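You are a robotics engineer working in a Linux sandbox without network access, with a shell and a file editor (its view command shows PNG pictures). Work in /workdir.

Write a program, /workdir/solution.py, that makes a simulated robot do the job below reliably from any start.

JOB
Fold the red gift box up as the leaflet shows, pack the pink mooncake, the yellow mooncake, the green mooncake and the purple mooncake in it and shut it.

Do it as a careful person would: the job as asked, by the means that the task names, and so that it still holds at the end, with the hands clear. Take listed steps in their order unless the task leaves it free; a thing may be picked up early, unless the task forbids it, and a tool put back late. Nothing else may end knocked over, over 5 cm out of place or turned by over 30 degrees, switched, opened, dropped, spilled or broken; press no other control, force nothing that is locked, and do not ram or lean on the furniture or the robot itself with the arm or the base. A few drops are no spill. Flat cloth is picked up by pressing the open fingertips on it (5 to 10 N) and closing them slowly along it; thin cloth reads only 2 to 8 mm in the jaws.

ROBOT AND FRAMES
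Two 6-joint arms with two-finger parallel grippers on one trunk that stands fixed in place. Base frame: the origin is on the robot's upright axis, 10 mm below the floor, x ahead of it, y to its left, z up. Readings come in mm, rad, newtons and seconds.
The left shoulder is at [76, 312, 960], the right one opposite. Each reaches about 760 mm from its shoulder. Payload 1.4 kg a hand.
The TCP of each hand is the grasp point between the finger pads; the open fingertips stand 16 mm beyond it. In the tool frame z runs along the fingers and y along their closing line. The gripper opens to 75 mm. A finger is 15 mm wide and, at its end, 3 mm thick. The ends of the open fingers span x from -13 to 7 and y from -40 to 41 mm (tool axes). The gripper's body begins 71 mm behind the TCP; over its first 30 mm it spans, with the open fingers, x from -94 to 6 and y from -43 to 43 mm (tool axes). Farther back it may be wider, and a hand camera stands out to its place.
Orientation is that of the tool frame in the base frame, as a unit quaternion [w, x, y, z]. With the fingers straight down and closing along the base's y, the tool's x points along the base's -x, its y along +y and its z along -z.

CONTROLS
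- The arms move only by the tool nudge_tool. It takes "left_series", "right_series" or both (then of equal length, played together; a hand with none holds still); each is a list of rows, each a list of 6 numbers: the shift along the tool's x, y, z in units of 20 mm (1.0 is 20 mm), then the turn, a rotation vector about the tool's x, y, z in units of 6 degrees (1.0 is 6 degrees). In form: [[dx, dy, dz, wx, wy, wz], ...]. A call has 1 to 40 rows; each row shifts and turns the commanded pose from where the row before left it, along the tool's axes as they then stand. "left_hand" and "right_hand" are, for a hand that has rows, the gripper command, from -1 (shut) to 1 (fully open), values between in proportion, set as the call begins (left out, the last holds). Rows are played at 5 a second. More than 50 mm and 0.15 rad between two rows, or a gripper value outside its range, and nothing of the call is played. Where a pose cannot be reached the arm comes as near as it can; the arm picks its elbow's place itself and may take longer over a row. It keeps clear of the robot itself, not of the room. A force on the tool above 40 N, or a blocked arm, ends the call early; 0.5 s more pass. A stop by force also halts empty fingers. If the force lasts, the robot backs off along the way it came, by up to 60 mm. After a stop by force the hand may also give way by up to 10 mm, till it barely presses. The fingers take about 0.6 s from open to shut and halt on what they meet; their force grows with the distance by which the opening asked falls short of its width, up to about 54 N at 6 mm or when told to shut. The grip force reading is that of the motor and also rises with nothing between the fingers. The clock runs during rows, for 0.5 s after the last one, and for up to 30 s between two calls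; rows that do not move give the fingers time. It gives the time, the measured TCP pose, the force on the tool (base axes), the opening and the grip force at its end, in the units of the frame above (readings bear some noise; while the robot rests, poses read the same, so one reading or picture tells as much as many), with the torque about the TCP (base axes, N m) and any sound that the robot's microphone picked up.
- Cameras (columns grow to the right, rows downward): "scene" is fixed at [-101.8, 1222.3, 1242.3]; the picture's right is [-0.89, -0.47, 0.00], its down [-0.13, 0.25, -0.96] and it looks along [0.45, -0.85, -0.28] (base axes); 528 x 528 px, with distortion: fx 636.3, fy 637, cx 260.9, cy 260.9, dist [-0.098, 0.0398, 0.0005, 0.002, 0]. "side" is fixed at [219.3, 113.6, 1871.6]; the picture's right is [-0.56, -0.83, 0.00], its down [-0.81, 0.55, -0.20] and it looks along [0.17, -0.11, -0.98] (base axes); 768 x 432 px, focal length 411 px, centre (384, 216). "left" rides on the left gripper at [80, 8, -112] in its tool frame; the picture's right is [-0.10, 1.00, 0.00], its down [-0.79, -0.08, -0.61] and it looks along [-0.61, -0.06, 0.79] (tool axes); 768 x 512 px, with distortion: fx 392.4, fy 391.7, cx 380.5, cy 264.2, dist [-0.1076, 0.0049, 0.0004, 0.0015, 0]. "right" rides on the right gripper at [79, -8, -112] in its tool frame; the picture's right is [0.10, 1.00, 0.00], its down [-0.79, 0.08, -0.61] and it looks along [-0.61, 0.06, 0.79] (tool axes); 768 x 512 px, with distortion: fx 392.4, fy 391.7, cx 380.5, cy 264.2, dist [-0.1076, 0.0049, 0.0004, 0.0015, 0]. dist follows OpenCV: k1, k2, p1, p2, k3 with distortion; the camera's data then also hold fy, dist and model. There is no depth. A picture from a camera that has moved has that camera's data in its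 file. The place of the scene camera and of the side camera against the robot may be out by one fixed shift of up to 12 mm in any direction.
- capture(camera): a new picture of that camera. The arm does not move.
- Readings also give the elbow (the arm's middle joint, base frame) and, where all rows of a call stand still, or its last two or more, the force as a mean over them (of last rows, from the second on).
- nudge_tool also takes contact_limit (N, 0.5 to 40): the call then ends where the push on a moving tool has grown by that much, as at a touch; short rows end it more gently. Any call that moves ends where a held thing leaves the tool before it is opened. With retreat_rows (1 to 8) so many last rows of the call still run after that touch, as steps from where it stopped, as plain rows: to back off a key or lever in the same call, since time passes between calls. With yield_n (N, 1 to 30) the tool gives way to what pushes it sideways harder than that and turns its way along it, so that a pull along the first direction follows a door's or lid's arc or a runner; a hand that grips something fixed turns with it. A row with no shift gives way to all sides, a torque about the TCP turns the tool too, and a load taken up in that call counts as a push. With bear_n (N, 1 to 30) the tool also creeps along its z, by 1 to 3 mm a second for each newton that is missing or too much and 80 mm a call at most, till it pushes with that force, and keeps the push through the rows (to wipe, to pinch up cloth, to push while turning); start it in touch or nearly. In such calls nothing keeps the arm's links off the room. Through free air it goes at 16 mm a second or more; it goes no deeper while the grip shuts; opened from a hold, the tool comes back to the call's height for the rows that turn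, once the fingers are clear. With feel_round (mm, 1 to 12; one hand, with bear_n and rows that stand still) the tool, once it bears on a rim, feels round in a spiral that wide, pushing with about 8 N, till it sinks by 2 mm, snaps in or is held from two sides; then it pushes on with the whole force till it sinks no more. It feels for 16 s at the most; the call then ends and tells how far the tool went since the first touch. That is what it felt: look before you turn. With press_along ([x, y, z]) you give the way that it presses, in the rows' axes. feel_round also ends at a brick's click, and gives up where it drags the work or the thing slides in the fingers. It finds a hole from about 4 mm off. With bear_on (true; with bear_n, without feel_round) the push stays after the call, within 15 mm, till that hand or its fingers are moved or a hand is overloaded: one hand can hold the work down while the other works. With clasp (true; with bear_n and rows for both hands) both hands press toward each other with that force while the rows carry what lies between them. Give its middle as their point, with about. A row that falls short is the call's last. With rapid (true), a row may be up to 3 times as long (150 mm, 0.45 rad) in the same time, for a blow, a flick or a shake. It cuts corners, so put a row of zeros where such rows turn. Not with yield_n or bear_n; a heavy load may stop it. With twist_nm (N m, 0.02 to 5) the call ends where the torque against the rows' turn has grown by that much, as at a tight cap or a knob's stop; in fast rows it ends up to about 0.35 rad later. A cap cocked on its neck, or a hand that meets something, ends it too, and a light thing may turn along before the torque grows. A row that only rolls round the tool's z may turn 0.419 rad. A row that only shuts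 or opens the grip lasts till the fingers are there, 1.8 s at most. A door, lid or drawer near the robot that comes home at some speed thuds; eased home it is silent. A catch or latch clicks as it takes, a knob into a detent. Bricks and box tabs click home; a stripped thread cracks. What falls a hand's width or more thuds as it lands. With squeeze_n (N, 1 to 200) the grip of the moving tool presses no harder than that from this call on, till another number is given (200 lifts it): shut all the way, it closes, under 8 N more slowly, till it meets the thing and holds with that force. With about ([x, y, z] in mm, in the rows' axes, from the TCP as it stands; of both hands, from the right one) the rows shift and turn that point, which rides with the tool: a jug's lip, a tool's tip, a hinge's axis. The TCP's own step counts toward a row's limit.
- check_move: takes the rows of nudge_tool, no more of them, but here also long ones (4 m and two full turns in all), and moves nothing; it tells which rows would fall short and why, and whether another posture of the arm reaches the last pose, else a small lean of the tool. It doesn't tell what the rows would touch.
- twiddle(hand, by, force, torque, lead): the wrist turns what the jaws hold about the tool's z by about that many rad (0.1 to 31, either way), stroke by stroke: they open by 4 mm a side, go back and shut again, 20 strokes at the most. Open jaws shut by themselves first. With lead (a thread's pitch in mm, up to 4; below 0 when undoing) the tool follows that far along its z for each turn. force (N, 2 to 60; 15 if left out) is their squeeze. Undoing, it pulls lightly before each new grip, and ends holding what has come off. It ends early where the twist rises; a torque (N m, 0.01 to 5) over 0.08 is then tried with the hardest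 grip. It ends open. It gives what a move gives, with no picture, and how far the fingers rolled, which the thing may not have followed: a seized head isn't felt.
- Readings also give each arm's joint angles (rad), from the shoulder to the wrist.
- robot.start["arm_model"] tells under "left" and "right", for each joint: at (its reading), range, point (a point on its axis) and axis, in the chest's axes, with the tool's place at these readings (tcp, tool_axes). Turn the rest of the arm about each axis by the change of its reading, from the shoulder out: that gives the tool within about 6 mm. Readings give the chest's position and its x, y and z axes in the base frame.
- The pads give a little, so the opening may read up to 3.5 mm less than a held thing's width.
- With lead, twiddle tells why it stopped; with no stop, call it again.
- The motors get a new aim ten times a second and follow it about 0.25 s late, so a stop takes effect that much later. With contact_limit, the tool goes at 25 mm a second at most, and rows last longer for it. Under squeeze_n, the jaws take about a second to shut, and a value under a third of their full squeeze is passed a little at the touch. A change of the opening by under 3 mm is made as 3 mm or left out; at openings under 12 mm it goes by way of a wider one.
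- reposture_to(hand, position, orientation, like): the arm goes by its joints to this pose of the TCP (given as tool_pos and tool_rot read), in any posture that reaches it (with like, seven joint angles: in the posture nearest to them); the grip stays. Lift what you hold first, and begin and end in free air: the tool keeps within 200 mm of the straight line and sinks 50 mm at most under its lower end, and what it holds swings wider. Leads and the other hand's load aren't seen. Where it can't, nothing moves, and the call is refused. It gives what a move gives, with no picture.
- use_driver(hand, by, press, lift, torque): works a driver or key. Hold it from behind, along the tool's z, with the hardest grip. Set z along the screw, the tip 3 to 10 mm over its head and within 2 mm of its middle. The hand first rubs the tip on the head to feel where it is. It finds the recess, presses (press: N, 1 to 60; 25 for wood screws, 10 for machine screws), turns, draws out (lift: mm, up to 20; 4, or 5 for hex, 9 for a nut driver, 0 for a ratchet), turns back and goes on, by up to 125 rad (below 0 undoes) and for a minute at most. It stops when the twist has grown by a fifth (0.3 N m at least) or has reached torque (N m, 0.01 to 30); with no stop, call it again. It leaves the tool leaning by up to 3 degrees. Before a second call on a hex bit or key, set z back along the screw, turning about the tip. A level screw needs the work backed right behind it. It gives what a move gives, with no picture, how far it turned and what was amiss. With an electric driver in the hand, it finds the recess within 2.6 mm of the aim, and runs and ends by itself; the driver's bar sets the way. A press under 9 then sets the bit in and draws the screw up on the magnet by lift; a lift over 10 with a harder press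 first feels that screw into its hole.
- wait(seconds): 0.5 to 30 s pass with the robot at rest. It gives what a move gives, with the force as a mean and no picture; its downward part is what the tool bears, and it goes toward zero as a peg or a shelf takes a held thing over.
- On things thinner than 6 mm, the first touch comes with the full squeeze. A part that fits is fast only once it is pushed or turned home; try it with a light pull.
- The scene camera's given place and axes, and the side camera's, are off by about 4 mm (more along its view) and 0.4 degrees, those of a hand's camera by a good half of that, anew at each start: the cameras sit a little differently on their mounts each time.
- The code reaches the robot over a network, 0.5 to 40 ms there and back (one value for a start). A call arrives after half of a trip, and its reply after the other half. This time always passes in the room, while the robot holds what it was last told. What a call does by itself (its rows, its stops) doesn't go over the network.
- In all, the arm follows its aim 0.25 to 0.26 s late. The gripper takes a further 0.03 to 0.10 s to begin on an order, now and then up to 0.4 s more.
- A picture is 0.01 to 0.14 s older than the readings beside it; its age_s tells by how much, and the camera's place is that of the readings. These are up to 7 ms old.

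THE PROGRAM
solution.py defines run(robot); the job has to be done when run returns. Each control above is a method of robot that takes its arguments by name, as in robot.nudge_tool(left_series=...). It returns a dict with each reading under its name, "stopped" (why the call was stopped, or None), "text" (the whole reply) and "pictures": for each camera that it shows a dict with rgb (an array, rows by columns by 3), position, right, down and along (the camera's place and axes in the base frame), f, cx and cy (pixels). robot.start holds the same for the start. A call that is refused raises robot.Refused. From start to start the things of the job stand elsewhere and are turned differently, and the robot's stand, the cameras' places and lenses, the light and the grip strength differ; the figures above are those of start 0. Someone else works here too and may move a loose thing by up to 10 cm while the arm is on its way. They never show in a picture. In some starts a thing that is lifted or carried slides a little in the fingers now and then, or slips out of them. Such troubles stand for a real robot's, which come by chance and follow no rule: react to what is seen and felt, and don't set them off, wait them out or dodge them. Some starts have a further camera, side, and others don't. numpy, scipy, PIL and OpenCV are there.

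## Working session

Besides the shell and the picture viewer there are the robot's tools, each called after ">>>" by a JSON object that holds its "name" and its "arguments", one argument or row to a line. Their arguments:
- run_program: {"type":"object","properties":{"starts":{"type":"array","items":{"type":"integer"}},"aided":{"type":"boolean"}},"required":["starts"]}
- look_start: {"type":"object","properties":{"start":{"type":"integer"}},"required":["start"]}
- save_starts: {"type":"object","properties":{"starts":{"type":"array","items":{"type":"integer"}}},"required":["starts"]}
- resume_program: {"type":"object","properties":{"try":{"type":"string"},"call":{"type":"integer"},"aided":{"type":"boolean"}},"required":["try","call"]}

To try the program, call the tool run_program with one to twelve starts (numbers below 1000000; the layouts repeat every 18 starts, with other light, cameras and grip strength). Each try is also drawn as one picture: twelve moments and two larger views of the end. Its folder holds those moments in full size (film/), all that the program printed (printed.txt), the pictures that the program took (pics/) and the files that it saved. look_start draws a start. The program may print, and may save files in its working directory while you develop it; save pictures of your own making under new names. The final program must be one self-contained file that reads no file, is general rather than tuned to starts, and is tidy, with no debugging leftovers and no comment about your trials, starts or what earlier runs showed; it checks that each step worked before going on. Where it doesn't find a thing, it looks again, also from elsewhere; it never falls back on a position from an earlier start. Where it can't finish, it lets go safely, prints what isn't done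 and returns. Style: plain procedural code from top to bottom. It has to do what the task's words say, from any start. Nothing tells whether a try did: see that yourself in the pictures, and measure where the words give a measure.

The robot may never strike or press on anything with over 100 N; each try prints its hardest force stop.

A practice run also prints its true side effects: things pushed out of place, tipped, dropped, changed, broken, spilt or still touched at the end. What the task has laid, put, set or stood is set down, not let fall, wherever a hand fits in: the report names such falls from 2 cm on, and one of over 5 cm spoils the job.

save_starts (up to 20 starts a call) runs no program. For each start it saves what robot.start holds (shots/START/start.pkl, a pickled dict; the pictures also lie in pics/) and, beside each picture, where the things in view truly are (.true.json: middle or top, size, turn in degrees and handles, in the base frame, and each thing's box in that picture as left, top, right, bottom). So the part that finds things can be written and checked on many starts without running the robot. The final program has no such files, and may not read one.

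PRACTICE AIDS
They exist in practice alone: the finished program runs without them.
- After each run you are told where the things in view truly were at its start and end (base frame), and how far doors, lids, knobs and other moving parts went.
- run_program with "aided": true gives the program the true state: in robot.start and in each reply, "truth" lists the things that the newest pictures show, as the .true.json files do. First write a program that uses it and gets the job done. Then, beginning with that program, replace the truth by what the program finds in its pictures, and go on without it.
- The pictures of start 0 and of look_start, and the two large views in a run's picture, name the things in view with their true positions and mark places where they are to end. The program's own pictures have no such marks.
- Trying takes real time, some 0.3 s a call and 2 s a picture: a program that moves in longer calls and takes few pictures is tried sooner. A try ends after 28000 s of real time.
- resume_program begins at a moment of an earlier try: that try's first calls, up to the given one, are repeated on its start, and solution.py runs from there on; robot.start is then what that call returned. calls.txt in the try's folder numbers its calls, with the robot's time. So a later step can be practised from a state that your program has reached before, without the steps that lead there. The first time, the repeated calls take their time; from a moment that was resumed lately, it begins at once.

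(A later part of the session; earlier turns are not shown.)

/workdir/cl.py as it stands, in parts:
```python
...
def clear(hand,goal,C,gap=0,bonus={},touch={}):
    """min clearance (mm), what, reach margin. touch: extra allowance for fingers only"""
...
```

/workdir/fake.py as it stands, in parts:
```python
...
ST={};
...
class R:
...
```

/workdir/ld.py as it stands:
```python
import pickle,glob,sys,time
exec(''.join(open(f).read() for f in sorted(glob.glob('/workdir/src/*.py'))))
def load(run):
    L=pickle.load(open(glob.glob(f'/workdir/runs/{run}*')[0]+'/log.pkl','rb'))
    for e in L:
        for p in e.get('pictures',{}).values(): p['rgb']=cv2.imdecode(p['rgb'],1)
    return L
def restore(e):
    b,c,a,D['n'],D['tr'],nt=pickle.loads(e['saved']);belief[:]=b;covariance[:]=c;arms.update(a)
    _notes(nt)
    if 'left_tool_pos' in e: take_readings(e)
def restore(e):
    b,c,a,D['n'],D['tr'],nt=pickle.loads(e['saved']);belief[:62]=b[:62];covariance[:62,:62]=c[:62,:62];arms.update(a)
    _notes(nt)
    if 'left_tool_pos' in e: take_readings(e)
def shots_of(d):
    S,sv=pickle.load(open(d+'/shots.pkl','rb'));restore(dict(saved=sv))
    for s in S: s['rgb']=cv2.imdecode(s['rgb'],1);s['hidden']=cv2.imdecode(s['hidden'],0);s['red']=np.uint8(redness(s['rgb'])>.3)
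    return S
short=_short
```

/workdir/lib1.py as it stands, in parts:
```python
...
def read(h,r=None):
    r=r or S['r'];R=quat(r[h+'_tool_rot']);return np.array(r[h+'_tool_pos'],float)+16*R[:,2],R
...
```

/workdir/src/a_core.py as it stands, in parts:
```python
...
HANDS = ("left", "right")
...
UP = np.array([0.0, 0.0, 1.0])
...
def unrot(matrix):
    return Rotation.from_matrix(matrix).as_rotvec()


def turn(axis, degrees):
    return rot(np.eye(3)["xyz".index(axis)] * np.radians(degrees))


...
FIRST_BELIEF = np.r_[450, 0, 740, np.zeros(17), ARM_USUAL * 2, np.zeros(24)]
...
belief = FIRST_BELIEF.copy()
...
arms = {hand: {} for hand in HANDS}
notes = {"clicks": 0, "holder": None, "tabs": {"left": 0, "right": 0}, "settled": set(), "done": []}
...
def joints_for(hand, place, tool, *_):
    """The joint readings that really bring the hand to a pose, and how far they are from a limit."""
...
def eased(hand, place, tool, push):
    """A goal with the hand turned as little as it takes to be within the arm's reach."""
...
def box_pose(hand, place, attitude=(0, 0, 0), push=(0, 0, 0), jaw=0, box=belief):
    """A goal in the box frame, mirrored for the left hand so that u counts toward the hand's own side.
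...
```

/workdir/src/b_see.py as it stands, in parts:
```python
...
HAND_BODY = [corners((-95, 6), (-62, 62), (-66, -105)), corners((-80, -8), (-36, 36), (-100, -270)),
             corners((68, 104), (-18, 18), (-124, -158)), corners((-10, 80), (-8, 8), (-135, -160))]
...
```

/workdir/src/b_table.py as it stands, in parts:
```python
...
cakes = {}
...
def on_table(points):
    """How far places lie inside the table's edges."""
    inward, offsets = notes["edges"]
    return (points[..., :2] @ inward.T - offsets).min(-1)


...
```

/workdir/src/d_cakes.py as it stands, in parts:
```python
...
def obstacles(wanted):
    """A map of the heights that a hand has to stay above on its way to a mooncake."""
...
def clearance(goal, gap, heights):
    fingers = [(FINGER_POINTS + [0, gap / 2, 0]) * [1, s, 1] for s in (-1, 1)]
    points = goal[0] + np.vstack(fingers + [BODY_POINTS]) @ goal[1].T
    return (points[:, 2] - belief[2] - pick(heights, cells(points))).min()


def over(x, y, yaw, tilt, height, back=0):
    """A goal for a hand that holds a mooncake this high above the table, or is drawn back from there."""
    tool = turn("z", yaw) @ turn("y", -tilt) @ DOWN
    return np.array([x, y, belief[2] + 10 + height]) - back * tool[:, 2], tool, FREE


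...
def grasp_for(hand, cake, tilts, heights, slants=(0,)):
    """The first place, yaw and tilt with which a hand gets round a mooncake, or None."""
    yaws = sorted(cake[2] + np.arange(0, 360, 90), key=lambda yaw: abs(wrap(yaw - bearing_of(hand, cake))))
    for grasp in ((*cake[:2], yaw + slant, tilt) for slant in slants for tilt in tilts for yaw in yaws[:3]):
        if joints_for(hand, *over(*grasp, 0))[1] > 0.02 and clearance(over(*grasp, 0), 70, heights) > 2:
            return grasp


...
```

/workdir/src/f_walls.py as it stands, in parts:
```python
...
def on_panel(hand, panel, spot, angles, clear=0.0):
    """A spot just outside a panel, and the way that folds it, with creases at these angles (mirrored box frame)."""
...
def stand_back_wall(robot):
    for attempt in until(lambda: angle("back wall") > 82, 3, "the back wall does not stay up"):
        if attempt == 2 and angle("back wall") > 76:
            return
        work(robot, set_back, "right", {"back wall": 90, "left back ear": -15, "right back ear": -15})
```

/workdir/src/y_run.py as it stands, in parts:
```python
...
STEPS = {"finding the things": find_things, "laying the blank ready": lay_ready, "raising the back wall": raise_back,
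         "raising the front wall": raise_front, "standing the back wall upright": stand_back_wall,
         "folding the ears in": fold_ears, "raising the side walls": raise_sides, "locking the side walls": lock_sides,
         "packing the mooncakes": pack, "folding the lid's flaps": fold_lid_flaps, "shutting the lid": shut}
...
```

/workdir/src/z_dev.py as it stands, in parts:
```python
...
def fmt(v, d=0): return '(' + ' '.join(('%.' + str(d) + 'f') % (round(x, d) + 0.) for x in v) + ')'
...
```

```bash
cd /workdir && ./s 085_start29 "." 2000 260 | grep -A14 "PACKED yellow" | head -30; cat runs/085_start22*/printed.txt | head; ls runs/085_start22*
```

```text
   PACKED yellow True True
400 pack l(260 0 150)e(-4 0 0)F(0 2 1)   
   SOUND ["left hand out of reach, approached as far as the arm can: row 16 (row 16: the arm would meet the robot's body; short by 13.0 mm and 0.017 rad)"]
403 take_ca l(446 -149 60)e(0 0 0)F(0 0 2)g70.0/0   
MISHAP a hand could not get to where it was sent
407 withdra l(447 -147 63)e(0 1 2)F(0 -1 -2)   
408 withdra l(426 -147 154)e(1 3 2)F(2 0 -2)   
409 withdra r(243 8 184)e(-1 -2 -1)F(-1 -1 -2)g20.1/0   
410 withdra r(272 8 271)e(-1 1 1)F(-1 -1 -2)g20.1/0LIM-0.21   
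411 stand_b l(245 10 185)e(0 -2 0)F(-2 -3 -1) r(245 10 185)e(1 1 0)F(0 1 1)   
415 LOOK (74 92 100 100) e(-0.1 0.0 -0.1)
416 stand_b l(245 10 185)e(0 -1 1)F(-1 -3 0) r(245 10 185)e(0 1 -1)F(0 -1 0)   
420 LOOK (71 94 100 100) e(-0.2 0.1 -0.1)
421 pack l(260 0 150)e(0 0 1)F(1 2 0)   
   SOUND ["left hand out of reach, approached as far as the arm can: row 16 (row 16: the arm would meet the robot's body; short by 14.0 mm and 0.017 rad)"]
calls.txt
film
film.png
log.pkl
out.txt
pics
printed.txt
solution.py
```

View /workdir/runs/085_start19/film.png

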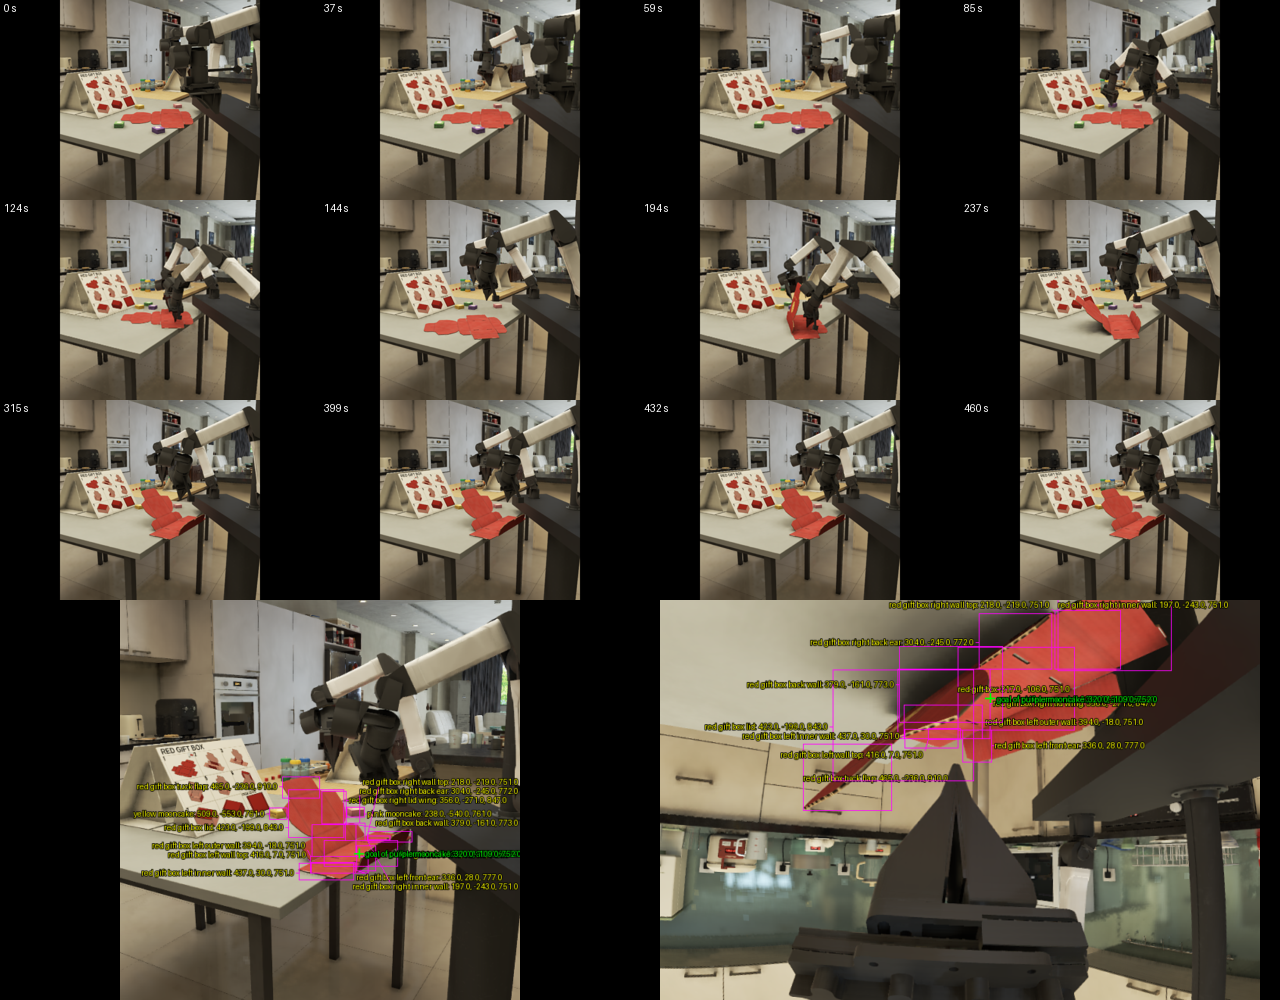

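```bash
cd /workdir && ls runs | tail -12; cat plan.py; cat fake.py
```

```text
083_start23
084_start23
085_start18
085_start19
085_start21
085_start22
085_start25
085_start26
085_start28
085_start29
085_start31
085_start32
from ld import *
import ld
T=pickle.load(open('truth18.pkl','rb'));W=pickle.load(open('worlds.pkl','rb'))
ims=[];S=.3;aw=[]
ld.say=lambda *a:aw.append(a[-1])
def px(p): p=np.array(p,float)[...,:2];return np.int32(np.stack([(560-p[...,1])*S,(850-p[...,0])*S],-1))
COL=dict(pink=(180,100,255),yellow=(0,200,230),green=(0,170,0),purple=(170,0,130))
for k in range(18):
    t=T[k];im=np.full((int(750*S),int(1300*S),3),255,np.uint8);t0=time.time()
    if k in W: b,n,c=pickle.loads(W[k]);notes.update(n)
    else: notes.update(edges=(np.array([[1,0],[0,1],[0,-1.]]),np.array([180,-520,-430])),leaflet=np.float32(GRID[...,0]>790)*50)
    for p in GRID[(on_table(GRID)<0)]: cv2.circle(im,tuple(map(int,px(p))),1,(200,200,200),-1)
    for p in GRID[(notes['leaflet']>0)]: cv2.circle(im,tuple(map(int,px(p))),1,(200,160,100),-1)
    B=t['red gift box'];belief[:]=0;belief[:4]=*B['centre'],B['yaw']
    for c in COL: q=t[c+' mooncake'];cakes[c]=np.array([*q['centre'][:2],q['yaw']]);cv2.polylines(im,[cv2.convexHull(px(cake_corners(cakes[c])))],True,COL[c])
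    o=[]
    for i in range(8):
        p=next_move()
        if not p: break
        h,c,g,q=p;o.append('%s:%s t%d y%d'%(c[:2],h[0],g[3],wrap(g[2]-bearing_of(h,g))));cv2.line(im,tuple(map(int,px(g))),tuple(map(int,px(q))),COL[c]);cakes[c]=np.array(q[:3])
    R=route();print(k,*o,'left',aw[-1],len(R),R[-1],'%.1fs'%(time.time()-t0))
    for i,r in enumerate([belief[[0,1,3]]]+R):
        st=np.zeros(74);st[[0,1,3]]=r
        m=np.zeros(im.shape[:2],np.uint8)
        for nme,(Rr,s) in panel_frames(st).items(): cv2.fillPoly(m,[px(FACES[nme][:len(FACES[nme])//2]@Rr.T+s)],1)
        cv2.drawContours(im,cv2.findContours(m,0,1)[0],-1,(0,0,0) if i==len(R) else (60,60,220))
    for c in COL: cv2.fillConvexPoly(im,cv2.convexHull(px(cake_corners(cakes[c]))),COL[c])
    cv2.putText(im,str(k),(5,20),0,.7,(0,0,0),2);cv2.rectangle(im,(0,0),(im.shape[1]-1,im.shape[0]-1),(0,0,0));ims.append(im)
ims+=[ims[0]*0]*2
cv2.imwrite('v/m.png',np.vstack([np.hstack(ims[i:i+4]) for i in range(0,20,4)]))
"""kinematic dry run of the whole job: python3 fake.py layout"""
from ld import *
import ld
T=pickle.load(open('truth18.pkl','rb'));W=pickle.load(open('worlds.pkl','rb'))
k=int(sys.argv[1]);t=T[k];ld.say=lambda *a:None;ld.move=ld._move;ld.grip=ld._grip
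if k in W: notes.update({a:b for a,b in pickle.loads(W[k])[1].items() if a in('edges','leaflet')})
else: notes.update(edges=(np.array([[1,0],[0,1],[0,-1.]]),np.array([180,-520,-430])),leaflet=np.float32(GRID[...,0]>790)*50)
B=t['red gift box'];belief[:4]=*B['centre'],B['yaw']
for c in SLOTS: q=t[c+' mooncake'];cakes[c]=np.array([*q['centre'][:2],q['yaw']])
for h,a in arms.items():
    p=(np.array([230,-430*SIDE[h],960.]),DOWN);q=inverse(h,*p)[0];a.update(read=p,told=p,aim=q,joints=q,drift=np.zeros(6),push=FREE,mount=np.zeros(3),gap=75,taken=None)
ST={};
def caller():
    f=sys._getframe(2)
    while f.f_code.co_name in('go','move','grip','<dictcomp>'): f=f.f_back
    return ST.setdefault(f.f_code.co_name,[0,0,999,0])
class R:
    start={'pictures':{}};Refused=KeyError
    def wait(o,seconds): caller()[0]+=seconds
    def nudge_tool(o,**k):
        r={'stopped':None,'text':'heard: click'};s=caller();s[0]+=.5+max(len(k.get(h+'_series',[])) for h in HANDS)/5;s[3]+=1
        for h,a in arms.items():
            p,Rr=a['told'];V=BODY_POINTS@aim_of(h)[1].T+aim_of(h)[0];s[2]=min(s[2],np.max([V[:,0]-165,V[:,2]-888,abs(V[:,1])-435],0).min())
            r.update({h+'_tool_pos':p-16*Rr[:,2],h+'_tool_rot':np.roll(Rotation.from_matrix(Rr).as_quat(),1),h+'_contact_force':FREE,h+'_wrist_torque':FREE,h+'_finger_gap':(k[h+'_hand']+1)*37.5 if h+'_hand' in k else a['gap']})
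        return r
e0=eased
def e1(h,p,Rr,push):
    o=e0(h,p,Rr,push);s=caller();s[1]=max(s[1],np.degrees(np.linalg.norm(unrot(Rr.T@o[1]))));return o
def lk(robot,expected={},*a,**k):
    stand_by(robot,[h for h in HANDS if h!=notes['holder']])
    for n,a in expected.items():
        if n not in notes['settled']: belief[FOLD[n]]=a
    return []
ld.eased=e1;_sw=set_wing;ld.set_wing=lambda r,h:(_sw(r,h),settle({h+' lid wing':98}));ld.look=lk;ld.has_card=ld.has_cake=lambda h:True;ld.photograph=lambda *a:None;ld.spot_cake=lambda s,c:cakes[c]
try:
    for n,f in list(STEPS.items())[1:]: f(R())
except Unfinished as e: print('UNFINISHED',n,e)
print(k,'total %.0f s %d calls;'%(sum(s[0] for s in ST.values()),sum(s[3] for s in ST.values())),*['%s e%.0f c%.0f;'%(n,s[1],s[2]) for n,s in ST.items() if s[1]>1 or s[2]<5])
if len(sys.argv)>2: print(*['%s %.0f'%(n,s[0]) for n,s in ST.items()])
```

```bash
cd /workdir && time python3 plan.py; for d in runs/085* runs/080* runs/079*; do echo $d $(grep -h "STEP folding the ears" $d/out.txt | grep -o "RGB=[^ ]*") $(grep -h "STEP standing" $d/out.txt | grep -o "RGB=[^ ]*") $(grep -h "set_bac" $d/out.txt | grep -o "LIM[^ ]*" | head -3); done
```

```text
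0 pu:l t15 y0 ye:r t42 y7 left [] 2 [350.  15. -90.] 1.3s
1 pu:r t15 y-9 gr:r t35 y-23 left [] 2 [ 420. -140.  -90.] 1.2s
2 gr:l t15 y1 pi:r t15 y-22 ye:r t25 y15 left [] 1 [335.   0. -90.] 1.1s
3 pu:l t35 y19 left [] 1 [370.   0. -90.] 0.8s
4 ye:r t15 y-44 pi:r t15 y29 left [] 1 [340.   0. -90.] 1.0s
5 ye:r t15 y-2 pu:l t35 y19 gr:l t25 y-33 left [] 3 [340.   0. -90.] 1.9s
6 gr:l t15 y-44 pu:l t25 y21 left [] 1 [340.   0. -90.] 1.0s
7 ye:r t15 y12 pu:l t15 y24 gr:l t15 y18 pi:r t15 y-1 left [] 4 [340.   0. 270.] 2.8s
8 pu:l t25 y-3 pi:r t25 y28 gr:l t42 y19 left [] 2 [340.   0. -90.] 1.5s
9 pi:r t15 y-29 left [] 1 [340.   0. -90.] 0.8s
10 gr:l t15 y12 pu:l t25 y-17 left [] 1 [340.   0. -90.] 1.0s
11 pi:r t15 y23 ye:r t15 y-44 left [] 4 [335.   0. -90.] 1.9s
12 pu:l t15 y-3 ye:r t15 y-32 pi:r t15 y16 left [] 1 [340.   0. -90.] 1.2s
13 pu:l t15 y-40 gr:l t48 y16 left [] 2 [340.   0. -90.] 1.3s
14 gr:l t15 y28 ye:r t15 y32 pu:l t48 y43 left [] 2 [340.   0. -90.] 1.6s
15 gr:l t15 y-18 pi:r t15 y20 pu:l t15 y-13 left [] 1 [340.   0. -90.] 1.2s
16 pu:l t15 y-35 pi:r t15 y-14 gr:l t15 y-16 left [] 1 [340.   0. -90.] 1.2s
17 gr:r t25 y-17 pu:r t35 y17 left [] 3 [340.   0. -90.] 1.7s
runs/085_start18 RGB=387,-3,739/-91 RGB=386,-3,739/-91 LIM-0.08
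runs/085_start19 RGB=416,-134,751/-92 LIM-0.84 LIM-0.38 LIM-0.50
runs/085_start21 RGB=390,-3,751/-90 RGB=389,-3,751/-90 LIM-0.07
runs/085_start22 RGB=387,0,737/-90 RGB=387,-1,737/-90 LIM-0.04
runs/085_start25 RGB=396,-4,751/-91 RGB=396,-4,751/-92 LIM-0.06
runs/085_start26 RGB=384,0,740/-90 RGB=384,0,740/-90 LIM-0.26
runs/085_start28 RGB=392,3,749/-90 RGB=391,3,749/-90 LIM-0.18
runs/085_start29 RGB=395,-4,737/-91 RGB=395,-4,737/-91 LIM-0.21
runs/085_start31 RGB=383,-4,741/-91 RGB=383,-4,741/-91 LIM-0.20
runs/085_start32 RGB=390,-3,736/-90 RGB=390,-3,735/-90 LIM-0.12
runs/080_start23
runs/079_start19
runs/079_start21 RGB=388,-2,751/-90 RGB=388,-2,751/-90 LIM-0.03
runs/079_start23 RGB=403,-3,737/-91 RGB=402,-3,737/-91 LIM-0.19
runs/079_start28 RGB=389,2,749/-91 RGB=389,2,749/-91 LIM-0.08
runs/079_start29 RGB=395,-1,737/-90 RGB=394,-1,737/-91 LIM-0.27 LIM0.01
runs/079_start31 RGB=380,-5,741/-91 RGB=380,-6,741/-91 LIM-0.17
runs/079_start32 RGB=383,1,736/-90 RGB=383,1,736/-90 LIM-0.07
runs/079_start35 RGB=389,-3,751/-91 RGB=389,-3,751/-91 LIM-0.18
real	0m25.132s
user	0m24.161s
sys	0m1.089s
```

View /workdir/v/m.png

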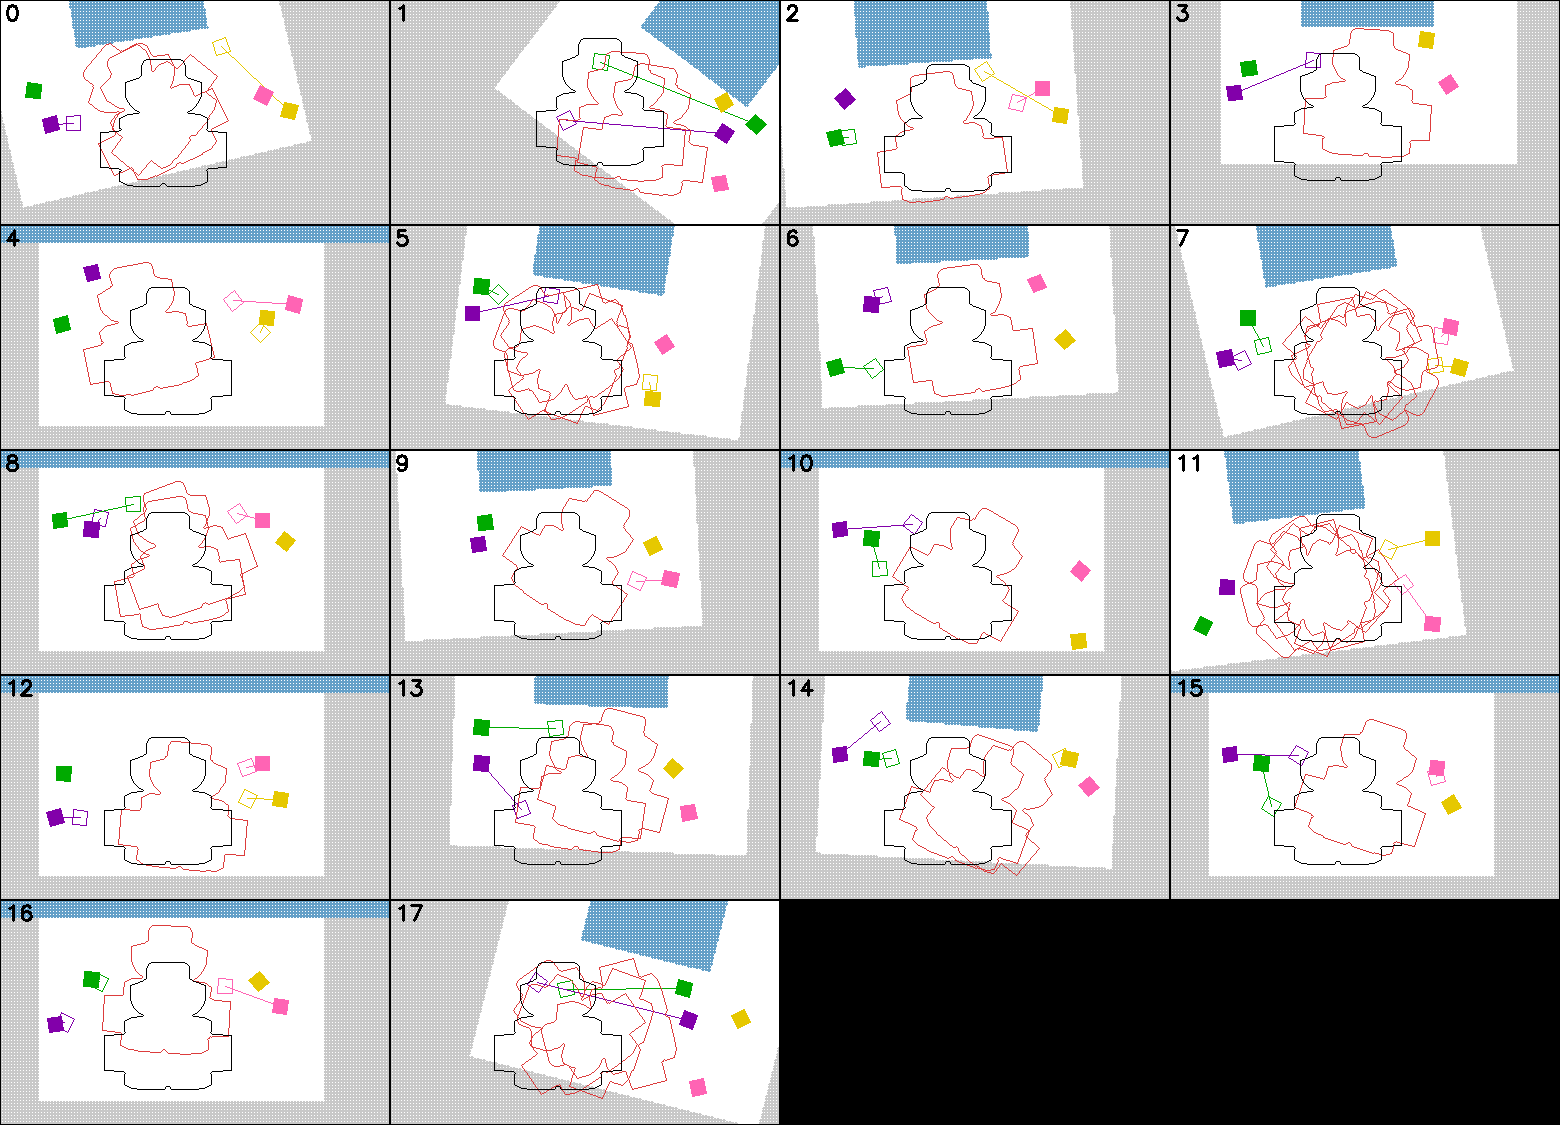

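```bash
cd /workdir && cat > fake2.py <<'E'
import sys
src=open('fake.py').read()
head=src.split("try:\n    for n,f")[0]
cands=[tuple(map(float,a.split(','))) for a in sys.argv[2:]]
sys.argv=sys.argv[:2]
exec(head)
import copy
b0=belief.copy();a0=copy.deepcopy(arms)
ld.carry=lambda *a:None
for c in cands:
    belief[:]=b0;belief[[0,1,3]]=c;arms.update(copy.deepcopy(a0));ST.clear();notes.update(clicks=0,holder=None,tabs=dict(left=0,right=0),settled=set())
    cakes.clear()
    try:
        for n,f in list(STEPS.items())[2:]: f(R())
    except Unfinished as e: print('UNFINISHED',n,e)
    print(c,*['%s e%.0f c%.0f;'%(n,s[1],s[2]) for n,s in ST.items() if s[1]>1 or s[2]<5])
E
python3 fake2.py 1 390,0,-90 340,0,-90 416,-134,-90 410,-140,-110 400,-160,-112 390,-130,-120 420,-110,-115 380,-180,-115 360,-200,-118 400,-150,-103
```

```text
(390.0, 0.0, -90.0) set_back e4 c111;
(340.0, 0.0, -90.0) let_go e0 c3; stand_by e0 c3; front_wall e0 c0; clasp e0 c-10; ear e2 c-18; outer_wall e0 c1; inner_wall e0 c3;
(416.0, -134.0, -90.0) stand_by e7 c87; back_wall e10 c145; front_wall e2 c37; set_back e20 c136; ear e14 c58; outer_wall e10 c77; twist_flap e6 c88; set_wing e13 c127;
(410.0, -140.0, -110.0) stand_by e6 c34; front_wall e24 c47; ear e24 c-28; outer_wall e2 c3; right_back_wall e20 c53; inner_wall e0 c-13; twist_flap e16 c50; set_wing e4 c91; shut_lid e24 c41;
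(400.0, -160.0, -112.0) stand_by e6 c38; front_wall e24 c43; ear e24 c-44; outer_wall e2 c-8; right_back_wall e22 c77; inner_wall e0 c-30; twist_flap e18 c42; set_wing e6 c77; shut_lid e24 c29;
(390.0, -130.0, -120.0) let_go e2 c59; stand_by e6 c1; front_wall e24 c47; clasp e0 c-29; bear_down e0 c-32; ear e24 c-70; withdraw e22 c4; outer_wall e16 c-61; right_back_wall e24 c44; inner_wall e6 c-67; twist_flap e24 c18; set_wing e18 c27; shut_lid e24 c999;
(420.0, -110.0, -115.0) stand_by e6 c45; front_wall e24 c60; ear e24 c-33; withdraw e18 c48; outer_wall e14 c-14; right_back_wall e24 c88; inner_wall e0 c-21; twist_flap e24 c50; set_wing e16 c78; shut_lid e24 c999;
(380.0, -180.0, -115.0) stand_by e6 c-11; front_wall e22 c36; clasp e0 c-28; bear_down e0 c-25; ear e24 c-69; outer_wall e4 c-25; right_back_wall e24 c9; inner_wall e0 c-60; twist_flap e20 c16; set_wing e8 c48; shut_lid e24 c11;
(360.0, -200.0, -118.0) stand_by e6 c-19; front_wall e19 c29; clasp e0 c-49; bear_down e0 c-49; ear e24 c-82; outer_wall e4 c-49; withdraw e17 c-16; right_back_wall e24 c20; inner_wall e0 c-68; twist_flap e22 c-9; set_wing e12 c20; shut_lid e24 c999;
(400.0, -150.0, -103.0) stand_by e6 c42; front_wall e14 c36; set_back e4 c115; ear e10 c-13; right_back_wall e8 c59; twist_flap e2 c50; set_wing e9 c90; shut_lid e12 c40;
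```

```bash
cd /workdir && python3 fake2.py 1 420,-140,-95 420,-140,-98 430,-140,-100 440,-130,-97 450,-110,-95 460,-80,-93 460,-80,-90 440,-160,-100 450,-150,-99
```

```text
(420.0, -140.0, -95.0) stand_by e7 c78; back_wall e6 c154; front_wall e10 c41; set_back e16 c160; ear e10 c33; outer_wall e6 c68; right_back_wall e2 c94; twist_flap e2 c75; set_wing e10 c122; shut_lid e4 c50;
(420.0, -140.0, -98.0) stand_by e7 c71; back_wall e4 c156; front_wall e12 c43; set_back e12 c150; ear e6 c16; outer_wall e2 c57; right_back_wall e6 c88; set_wing e9 c117; shut_lid e8 c51;
(430.0, -140.0, -100.0) stand_by e7 c76; back_wall e2 c168; front_wall e18 c49; set_back e10 c154; ear e12 c15; right_back_wall e10 c94; twist_flap e4 c66; set_wing e8 c124; shut_lid e14 c61;
(440.0, -130.0, -97.0) stand_by e7 c91; back_wall e6 c175; front_wall e16 c53; set_back e14 c174; ear e10 c39; outer_wall e2 c83; right_back_wall e8 c108; twist_flap e2 c82; set_wing e8 c139; shut_lid e12 c63;
(450.0, -110.0, -95.0) stand_by e6 c103; back_wall e8 c184; front_wall e14 c58; set_back e16 c190; ear e10 c61; outer_wall e2 c98; right_back_wall e6 c120; set_wing e8 c152; shut_lid e10 c63;
(460.0, -80.0, -93.0) stand_by e2 c114; back_wall e10 c192; front_wall e10 c62; set_back e18 c194; ear e12 c83; outer_wall e2 c113; right_back_wall e6 c132; set_wing e4 c166; shut_lid e10 c68;
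(460.0, -80.0, -90.0) stand_by e2 c122; back_wall e14 c189; front_wall e8 c59; set_back e20 c180; bear_down e2 c104; ear e16 c102; outer_wall e6 c121; right_back_wall e2 c139; twist_flap e2 c110; set_wing e6 c171; shut_lid e4 c69;
(440.0, -160.0, -100.0) stand_by e7 c88; back_wall e6 c178; front_wall e22 c54; set_back e14 c164; ear e14 c26; outer_wall e4 c66; right_back_wall e14 c105; twist_flap e8 c73; set_wing e9 c134; shut_lid e18 c63;
(450.0, -150.0, -99.0) stand_by e7 c98; back_wall e8 c187; front_wall e24 c59; set_back e16 c177; ear e14 c38; outer_wall e4 c82; right_back_wall e14 c116; twist_flap e8 c82; set_wing e8 c146; shut_lid e18 c63;
```

```bash
cd /workdir && python3 fake2.py 1 395,-150,-95 395,-150,-98 400,-140,-98 385,-165,-97 410,-130,-97; sed -i 's/work(robot, set_back, "right"/work(robot, set_back, "left"/' src/f_walls.py;  python3 fake2.py 1 395,-150,-95 400,-140,-98 410,-130,-97 416,-134,-90;  sed -i 's/work(robot, set_back, "left"/work(robot, set_back, "right"/' src/f_walls.py; python3 - <<'E'
from ld import *
L=load('085_start19');restore([e for e in L if e['n']==139][-1]);print(notes['edges'])
for u,v in ((-135,-18),(-146,-66),(-88,-64),(-42,-64),(-135,20),(-110,0)):
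    print(u,v,on_table(belief[:3]+turn('z',belief[3])@[u,v,0]))
print([ (t['name'],t.get('centre'),t.get('size'),t.get('yaw')) for t in L[0]['truth'] if 'box' not in t['name']])
E
```

```text
(395.0, -150.0, -95.0) stand_by e6 c56; back_wall e6 c129; front_wall e4 c29; set_back e12 c135; ear e8 c10; outer_wall e6 c43; twist_flap e4 c60; set_wing e13 c97;
(395.0, -150.0, -98.0) stand_by e6 c49; back_wall e4 c131; front_wall e8 c30; set_back e10 c125; ear e6 c1; outer_wall e2 c32; set_wing e11 c92; shut_lid e2 c43;
(400.0, -140.0, -98.0) stand_by e6 c52; back_wall e4 c136; front_wall e8 c33; set_back e8 c130; ear e4 c-1; set_wing e10 c97; shut_lid e2 c46;
(385.0, -165.0, -97.0) stand_by e6 c44; back_wall e6 c121; front_wall e6 c27; set_back e12 c119; ear e8 c-4; outer_wall e6 c28; twist_flap e4 c51; set_wing e14 c84; shut_lid e2 c34;
(410.0, -130.0, -97.0) stand_by e6 c63; back_wall e4 c145; front_wall e8 c36; set_back e10 c144; ear e6 c12; right_back_wall e2 c79; set_wing e9 c109; shut_lid e4 c46;
(395.0, -150.0, -95.0) stand_by e6 c56; back_wall e6 c129; front_wall e4 c29; set_back e10 c91; ear e8 c10; outer_wall e6 c43; twist_flap e4 c60; set_wing e13 c97;
(400.0, -140.0, -98.0) stand_by e6 c52; back_wall e4 c136; front_wall e8 c33; set_back e14 c83; ear e4 c-1; set_wing e10 c97; shut_lid e2 c46;
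(410.0, -130.0, -97.0) stand_by e6 c63; back_wall e4 c145; front_wall e8 c36; set_back e14 c97; ear e6 c12; right_back_wall e2 c79; set_wing e9 c109; shut_lid e4 c46;
(416.0, -134.0, -90.0) stand_by e7 c87; back_wall e10 c145; front_wall e2 c37; set_back e6 c135; ear e14 c58; outer_wall e10 c77; twist_flap e6 c88; set_wing e13 c127;
(array([[ 0.8, -0.6],
       [ 0.6,  0.8],
       [-0.6, -0.8]]), array([ 315.2, -483.1, -506.9]))
-135 -18 6.068657320372097
-146 -66 -39.496862738726804
-88 -64 -4.433978503841956
-42 -64 22.07826644372807
-135 20 37.122285343569786
-110 0 35.18709937037164
[('pink mooncake', [238.0, -540.0, 761.0], [48.0, 48.0, 24.0], 10.0), ('yellow mooncake', [509.0, -553.0, 761.0], [48.0, 48.0, 24.0], 121.0), ('green mooncake', [643.0, -143.0, 761.0], [48.0, 48.0, 24.0], 172.0), ('purple mooncake', [448.0, -28.0, 761.0], [48.0, 48.0, 24.0], -154.0)]
```

```bash
cd /workdir && python3 - <<'E'
from ld import *
belief[:]=FIRST_BELIEF;belief[2]=750
for c in ((410,-135,-97),(405,-145,-96),(416,-134,-93)):
  belief[[0,1,3]]=c
  for hand in HANDS:
    def face(a, force, down=0, v=104, u=50):
        place, normal = on_panel(hand, 'back wall', (u, v), {'back wall': a}, 5)
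        return place, (0, np.interp(a, (100, 140), (68, 42)), 0), normal * force - down * UP
    o=[]
    for g in (face(90,0,0,180,190),face(33,0,0,180,160),face(33,0,0,180),face(60,0,0,180),face(90,0,0,180),face(112,0,0,178),face(125,0,0,130),face(145,0),face(75,0,0,170),face(75,0,0,180,170)):
        p=box_pose(hand,*g);e=eased(hand,*p);o.append('%.2f'%joints_for(hand,*p)[1]+(fmt(np.degrees(unrot(e[1]@p[1].T))) if e[1] is not p[1] else ''))
    print(c,hand,*o)
E
./s 085_start21 "set_bac|press_c|hold" 30 160 | tail -22
```

```text
(410, -135, -97) left 0.32 -0.55(0 0 12) -0.52(0 0 14) -0.14(0 0 4) 0.42 0.58 0.56 0.38 0.16 0.08
(410, -135, -97) right -0.23(0 0 -8) -0.47(0 0 -10) -0.02(0 0 -2) 0.34 0.35 0.48 0.63 0.80 0.35 -0.26(0 0 -6)
(405, -145, -96) left 0.35 -0.41(0 0 10) -0.44(0 0 12) -0.06(0 0 2) 0.48 0.60 0.61 0.42 0.23 0.22
(405, -145, -96) right -0.31(0 0 -10) -0.54(0 0 -12) -0.08(0 0 -2) 0.28 0.35 0.48 0.63 0.80 0.35 -0.39(0 0 -8)
(416, -134, -93) left 0.36 -0.29(0 0 6) -0.34(0 0 10) 0.03 0.49 0.62 0.70 0.49 0.33 0.35
(416, -134, -93) right -0.57(0 0 -12) -0.75(0 0 -16) -0.29(0 0 -6) 0.07 0.35 0.48 0.63 0.80 0.35 -0.51(0 0 -10)
== runs/085_start21
97 hold l(45 -25 15)e(1 0 0)F(2 -2 1)   
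98 hold l(45 -25 1)e(1 0 3)F(0 -1 4)   
99 hold l(46 -25 4)e(4 -5 -6)F(-3 1 18)   
129 set_bac r(160 164 59)e(-1 3 -2)F(0 -4 1)LIM-0.07   
130 hold l(135 -18 15)e(0 1 1)F(0 -2 1)   
131 hold l(135 -18 1)e(1 2 2)F(-1 0 2)   
132 hold l(136 -16 3)e(2 0 -4)F(-1 2 20)   
133 set_bac r(50 26 109)e(1 -5 -4)F(0 3 0) BW=115 L=4 RLW=17  
134 set_bac r(50 35 37)e(3 -4 1)F(3 -2 7) BW=138 LBE=-3 RBE=-3  
135 press_c r(50 36 31)e(3 -8 4)F(3 0 11) BW=140 LBE=-7 RBE=-7  
136 press_c r(50 35 29)e(4 -10 2)F(5 3 17) BW=143 LBE=-12 RBE=-12  
137 press_c r(50 34 29)e(4 -11 1)F(3 3 17) BW=146 LBE=-19 RBE=-19  
138 press_c r(50 33 28)e(4 -11 0)F(2 2 15) BW=147 L=1 LBE=-24 RBE=-24  
140 set_bac r(170 99 112)e(1 5 1)F(-2 -3 0) BW=90 LBE=-20 RBE=-20 ROW=-4 RWT=10  
```

```bash
cd /workdir && python3 - <<'E'
from ld import *
L=load('085_start29');restore([e for e in L if e['n']==400][-1]);print(cakes)
h=obstacles('green');g=grasp_for('left',cakes['green'],35+np.array([0,4,-4]),h);print(g)
for w in ((30,50),(30,25),(45,0),(28,0),(0,0)):
    p=over(*g,*w);V=np.vstack(HAND_BODY[2:3])@p[1].T+p[0];print(w,clearance(p,70,h),clearance(over(*g,w[0]-15,w[1]+10),70,h),V.min(0),V.max(0),joints_for('left',*p))
e=[e for e in L if e['n']==401][-1];restore(e);print(e['text'][:400]);p=arms['left']['read'];print(p[0],over(*g,30,50)[0])
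for B in HAND_BODY: V=B@p[1].T+p[0];print(V.min(0),V.max(0))
E
grep -h "meet the robot" runs/0[6-8]*/out.txt | sort | uniq -c | sort -rn | head -20
```

```text
{'green': array([266.1, 450.9, -26.4]), 'purple': array([394.5, 368.8,  87.5])}
(np.float64(266.09654568233776), np.float64(450.858354298357), np.float64(63.57650993361973), np.int64(35))
(30, 50) -21.991282734896913 -269.17367059492483 [159.  259.7 859. ] [213.  319.6 907.5] (array([-0.4, -0.3,  2.8,  0.2,  1.9,  0.6]), np.float64(0.2585323761900802))
(30, 25) -12.641972714916278 -35.35297864631889 [165.4 272.6 838.5] [219.4 332.5 887. ] (array([-0.4, -0.2,  2.8, -0. ,  1.9,  0.5]), np.float64(0.23981429175823488))
(45, 0) 51.55854138189375 44.75006182478364 [171.7 285.4 833. ] [225.8 345.3 881.5] (array([-0.5, -0.1,  2.8, -0.1,  1.9,  0.5]), np.float64(0.2645830268756857))
(28, 0) 34.55854138189375 27.750061824783643 [171.7 285.4 816. ] [225.8 345.3 864.5] (array([-0.5, -0. ,  2.8, -0.2,  1.9,  0.5]), np.float64(0.23536029042104323))
(0, 0) 6.558541381893747 -0.2499381752163572 [171.7 285.4 788. ] [225.8 345.3 836.5] (array([-0.5,  0.2,  2.9, -0.4,  1.9,  0.5]), np.float64(0.20281555065742207))
t: 703.0
left_tool_pos: [257.3, 440.1, 813.2]
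left_tool_rot: [0.254, -0.484, 0.824, 0.149]
left_contact_force: [0.1, 0.1, 2.0]
left_wrist_torque: [-0.05, 0.02, -0.01]
left_finger_gap: 70.0
left_gripper_force: 0.0
left_joint angles: [-0.489, -0.152, 0.0, 2.766, 0.009, 1.881, 0.49]
left_elbow: [41.9, 291.0, 1220.9]
left hand out of reach, approached as far as the arm can: row 16 (row 16: the arm wou
[261.7 448.  800. ] [253.3 425.2 817.1]
[176.3 361.8 851.1] [336.  514.3 940.3]
[159.4 303.5 887.1] [ 297.9  474.1 1068.2]
[160.8 286.5 843.9] [216.  346.7 892.3]
[178.6 307.7 866.5] [235.7 392.7 937.9]
      5    SOUND ["right hand out of reach, approached as far as the arm can: row 17 (row 17: the arm would meet the robot's body; short by 5.0 mm and 0.07 rad)"]
      2    SOUND ["left hand out of reach, approached as far as the arm can: row 16 (row 16: the arm would meet the robot's body; short by 14.0 mm and 0.017 rad)"]
      1    SOUND ["right hand out of reach, approached as far as the arm can: row 17 (row 17: the arm would meet the robot's body; short by 6.0 mm and 0.07 rad)"]
      1    SOUND ["right hand out of reach, approached as far as the arm can: row 17 (row 17: the arm would meet the robot's body; short by 12.0 mm and 0.122 rad)"]
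      1    SOUND ["right hand out of reach, approached as far as the arm can: row 1 (row 1: the arm would meet the robot's body; short by 6.0 mm and 0.0 rad)"]
      1    SOUND ["right hand out of reach, approached as far as the arm can: row 1 (row 1: the arm would meet the robot's body; short by 20.0 mm and 0.035 rad)"]
      1    SOUND ["left hand out of reach, approached as far as the arm can: row 16 (row 16: the arm would meet the robot's body; short by 13.0 mm and 0.017 rad)"]
      1    SOUND ["left hand out of reach, approached as far as the arm can: row 1 (row 1: the arm would meet the robot's body; short by 3.0 mm and 0.0 rad)"]
```

```bash
cd /workdir && for s in 22 32; do ./s 085_start$s "." 2000 150 | grep -B11 -A22 "PACKED.*False" | grep -v "stand_b\|look_ar" | sed 's/e([^)]*)F([^)]*)//g'; done; grep -h "^END" runs/085*/out.txt | sed 's/BL=[^ ]*//' | grep -o "[GPY]M=[^ ]*\|RGB=[^ ]*" | paste - - - - -
```

```text
384 take_ca l(250 100 85)g70.3/0   
   spot purple [ 6.1 -2.1 89.5]
   spot purple [-0.8  0.1  0.1]
388 take_ca l(245 122 8)g70.3/0   
389 grip l (0, 4, 2.4) (246 122 7) g47.5/6  
392 lay_in l(240 26 61)g19.2/26 PM=505,252,747/-9  
393 grip l (54,) (241 26 61) g54.2/0  
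394 lay_in l(240 22 95)g54.2/0   
395 lay_in l(200 -20 120)g54.2/0   
400 LOOK (78 79 98 100) e(-1.0 -0.9 -0.3)
   PACKED purple False False
406 pack l(260 28 150)   
407 take_ca l(248 102 85)g70.1/0   
   spot purple [-2.2  0.4 90.3]
   spot purple [ -0.4   0.2 -88.9]
411 take_ca l(245 116 8)g70.1/0   
412 grip l (0, 4, 2.4) (245 117 8) g47.5/6  
413 lay_in l(240 0 60)g47.5/6 PM=385,242,796/2t1  
414 lay_in l(32 -24 45)g47.5/6 PM=372,35,779/3t1  
415 lay_in l(32 -24 8)g47.5/6 PM=373,34,750/3  
416 grip l (54,) (35 -25 13) g53.5/0  
417 lay_in l(32 -28 42)g53.5/0   
418 lay_in l(200 -20 120)g53.5/0   
423 LOOK (76 60 98 100) e(-0.8 -1.2 -0.3)
   PACKED purple True True
423 STEP folding the lid's flaps t=0 BL=868,124,868/-83 BW=89 FW=89 GM=428,36,750/93 L=-15 LBE=90 LFE=90 LIW=99 LOW=90 LWT=80 PM=373,34,750/3 PM=433,-
424 clasp r(44 -64 70)g45.6/0   
425 clasp r(42 -65 30)g45.6/0   
426 clasp r(42 -64 30)g15.6/0   
427 grip r (0, 25) (43 -63 30) g2.6/26  
428 bear_do r(43 -63 30)g2.6/26   
374 take_ca l(253 145 78)g69.5/0   
   spot green [-4.6  4.6 95.7]
   spot green [ -0.8  -0.3 -90.2]
378 take_ca l(255 168 7)g69.5/0   
379 grip l (0, 4, 2.4) (255 166 10) g47.4/7  
382 lay_in l(249 94 58)g18.9/14 GM=567,262,746/10  
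383 grip l (54,) (249 94 58) g54.0/0  
384 lay_in l(249 90 92)g54.0/0   
385 lay_in l(200 -20 120)g54.0/0   
390 LOOK (50 99 100 100) e(1.0 0.9 -0.6)
   PACKED green False False
396 pack l(260 80 150)   
397 take_ca l(251 134 78)g69.6/0   
   spot green [-3.1  0.3 -0.7]
   spot green [ -0.5  -0.1 -89.7]
401 take_ca l(256 159 7)g69.6/0   
402 grip l (0, 4, 2.4) (255 159 7) g48.1/3  
403 lay_in l(240 0 60)g47.5/7 GM=402,243,794/1t1  
404 lay_in l(32 30 45)g47.5/7 GM=435,37,778/1t1  
405 lay_in l(32 30 8)g47.5/6 GM=437,36,749/0  
406 grip l (54,) (32 29 8) g53.5/0  
407 lay_in l(32 26 42)g53.5/0   
408 lay_in l(200 -20 120)g53.5/0   
413 LOOK (43 74 100 100) e(0.8 0.2 -0.6)
   PACKED green True True
414 pack l(260 91 150)   
415 take_ca l(353 158 85)g69.8/0   
   spot purple [ 2.6  2.4 88.9]
   spot purple [ -0.4   0.1 -90.2]
419 take_ca l(357 177 8)g69.8/0   
420 grip l (0, 4, 2.4) (356 178 9) g47.4/8 PM=583,362,746/95 
GM=433,49,753/92	PM=382,48,753/88	PM=435,-15,753/-85	RGB=403,15,739/-88	YM=386,-20,753/6
GM=438,-633,761/139	PM=238,-540,761/10	PM=418,-523,761/148	RGB=317,-106,751/-131	YM=509,-553,761/121
GM=436,30,765/-178	PM=380,30,765/-177	PM=437,-29,765/93	RGB=405,-1,751/-87	YM=385,-32,765/-85
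GM=431,35,750/93	PM=378,34,750/3	PM=436,-27,750/-176	RGB=402,3,737/-87	YM=380,-32,750/2
GM=420,27,764/88	PM=362,30,764/-90	PM=418,-34,764/-90	RGB=389,-5,751/-91	YM=362,-37,764/178
GM=427,48,754/-86	PM=370,46,754/4	PM=434,-15,754/-175	RGB=398,14,740/-86	YM=383,-21,754/100
GM=435,43,763/-89	PM=377,46,763/1	PM=434,-16,763/-178	RGB=403,13,749/-89	YM=381,-20,763/-178
GM=264,449,747/153	PM=392,368,747/-93	PM=439,-27,750/-89	RGB=408,2,737/-90	YM=385,-28,750/-1
GM=448,38,755/-1	PM=390,39,755/90	PM=441,-24,755/-90	RGB=410,7,741/-90	YM=391,-24,755/-87
GM=442,34,749/-1	PM=386,37,749/91	PM=439,-26,749/90	RGB=410,3,735/-90	YM=384,-27,749/-90
```

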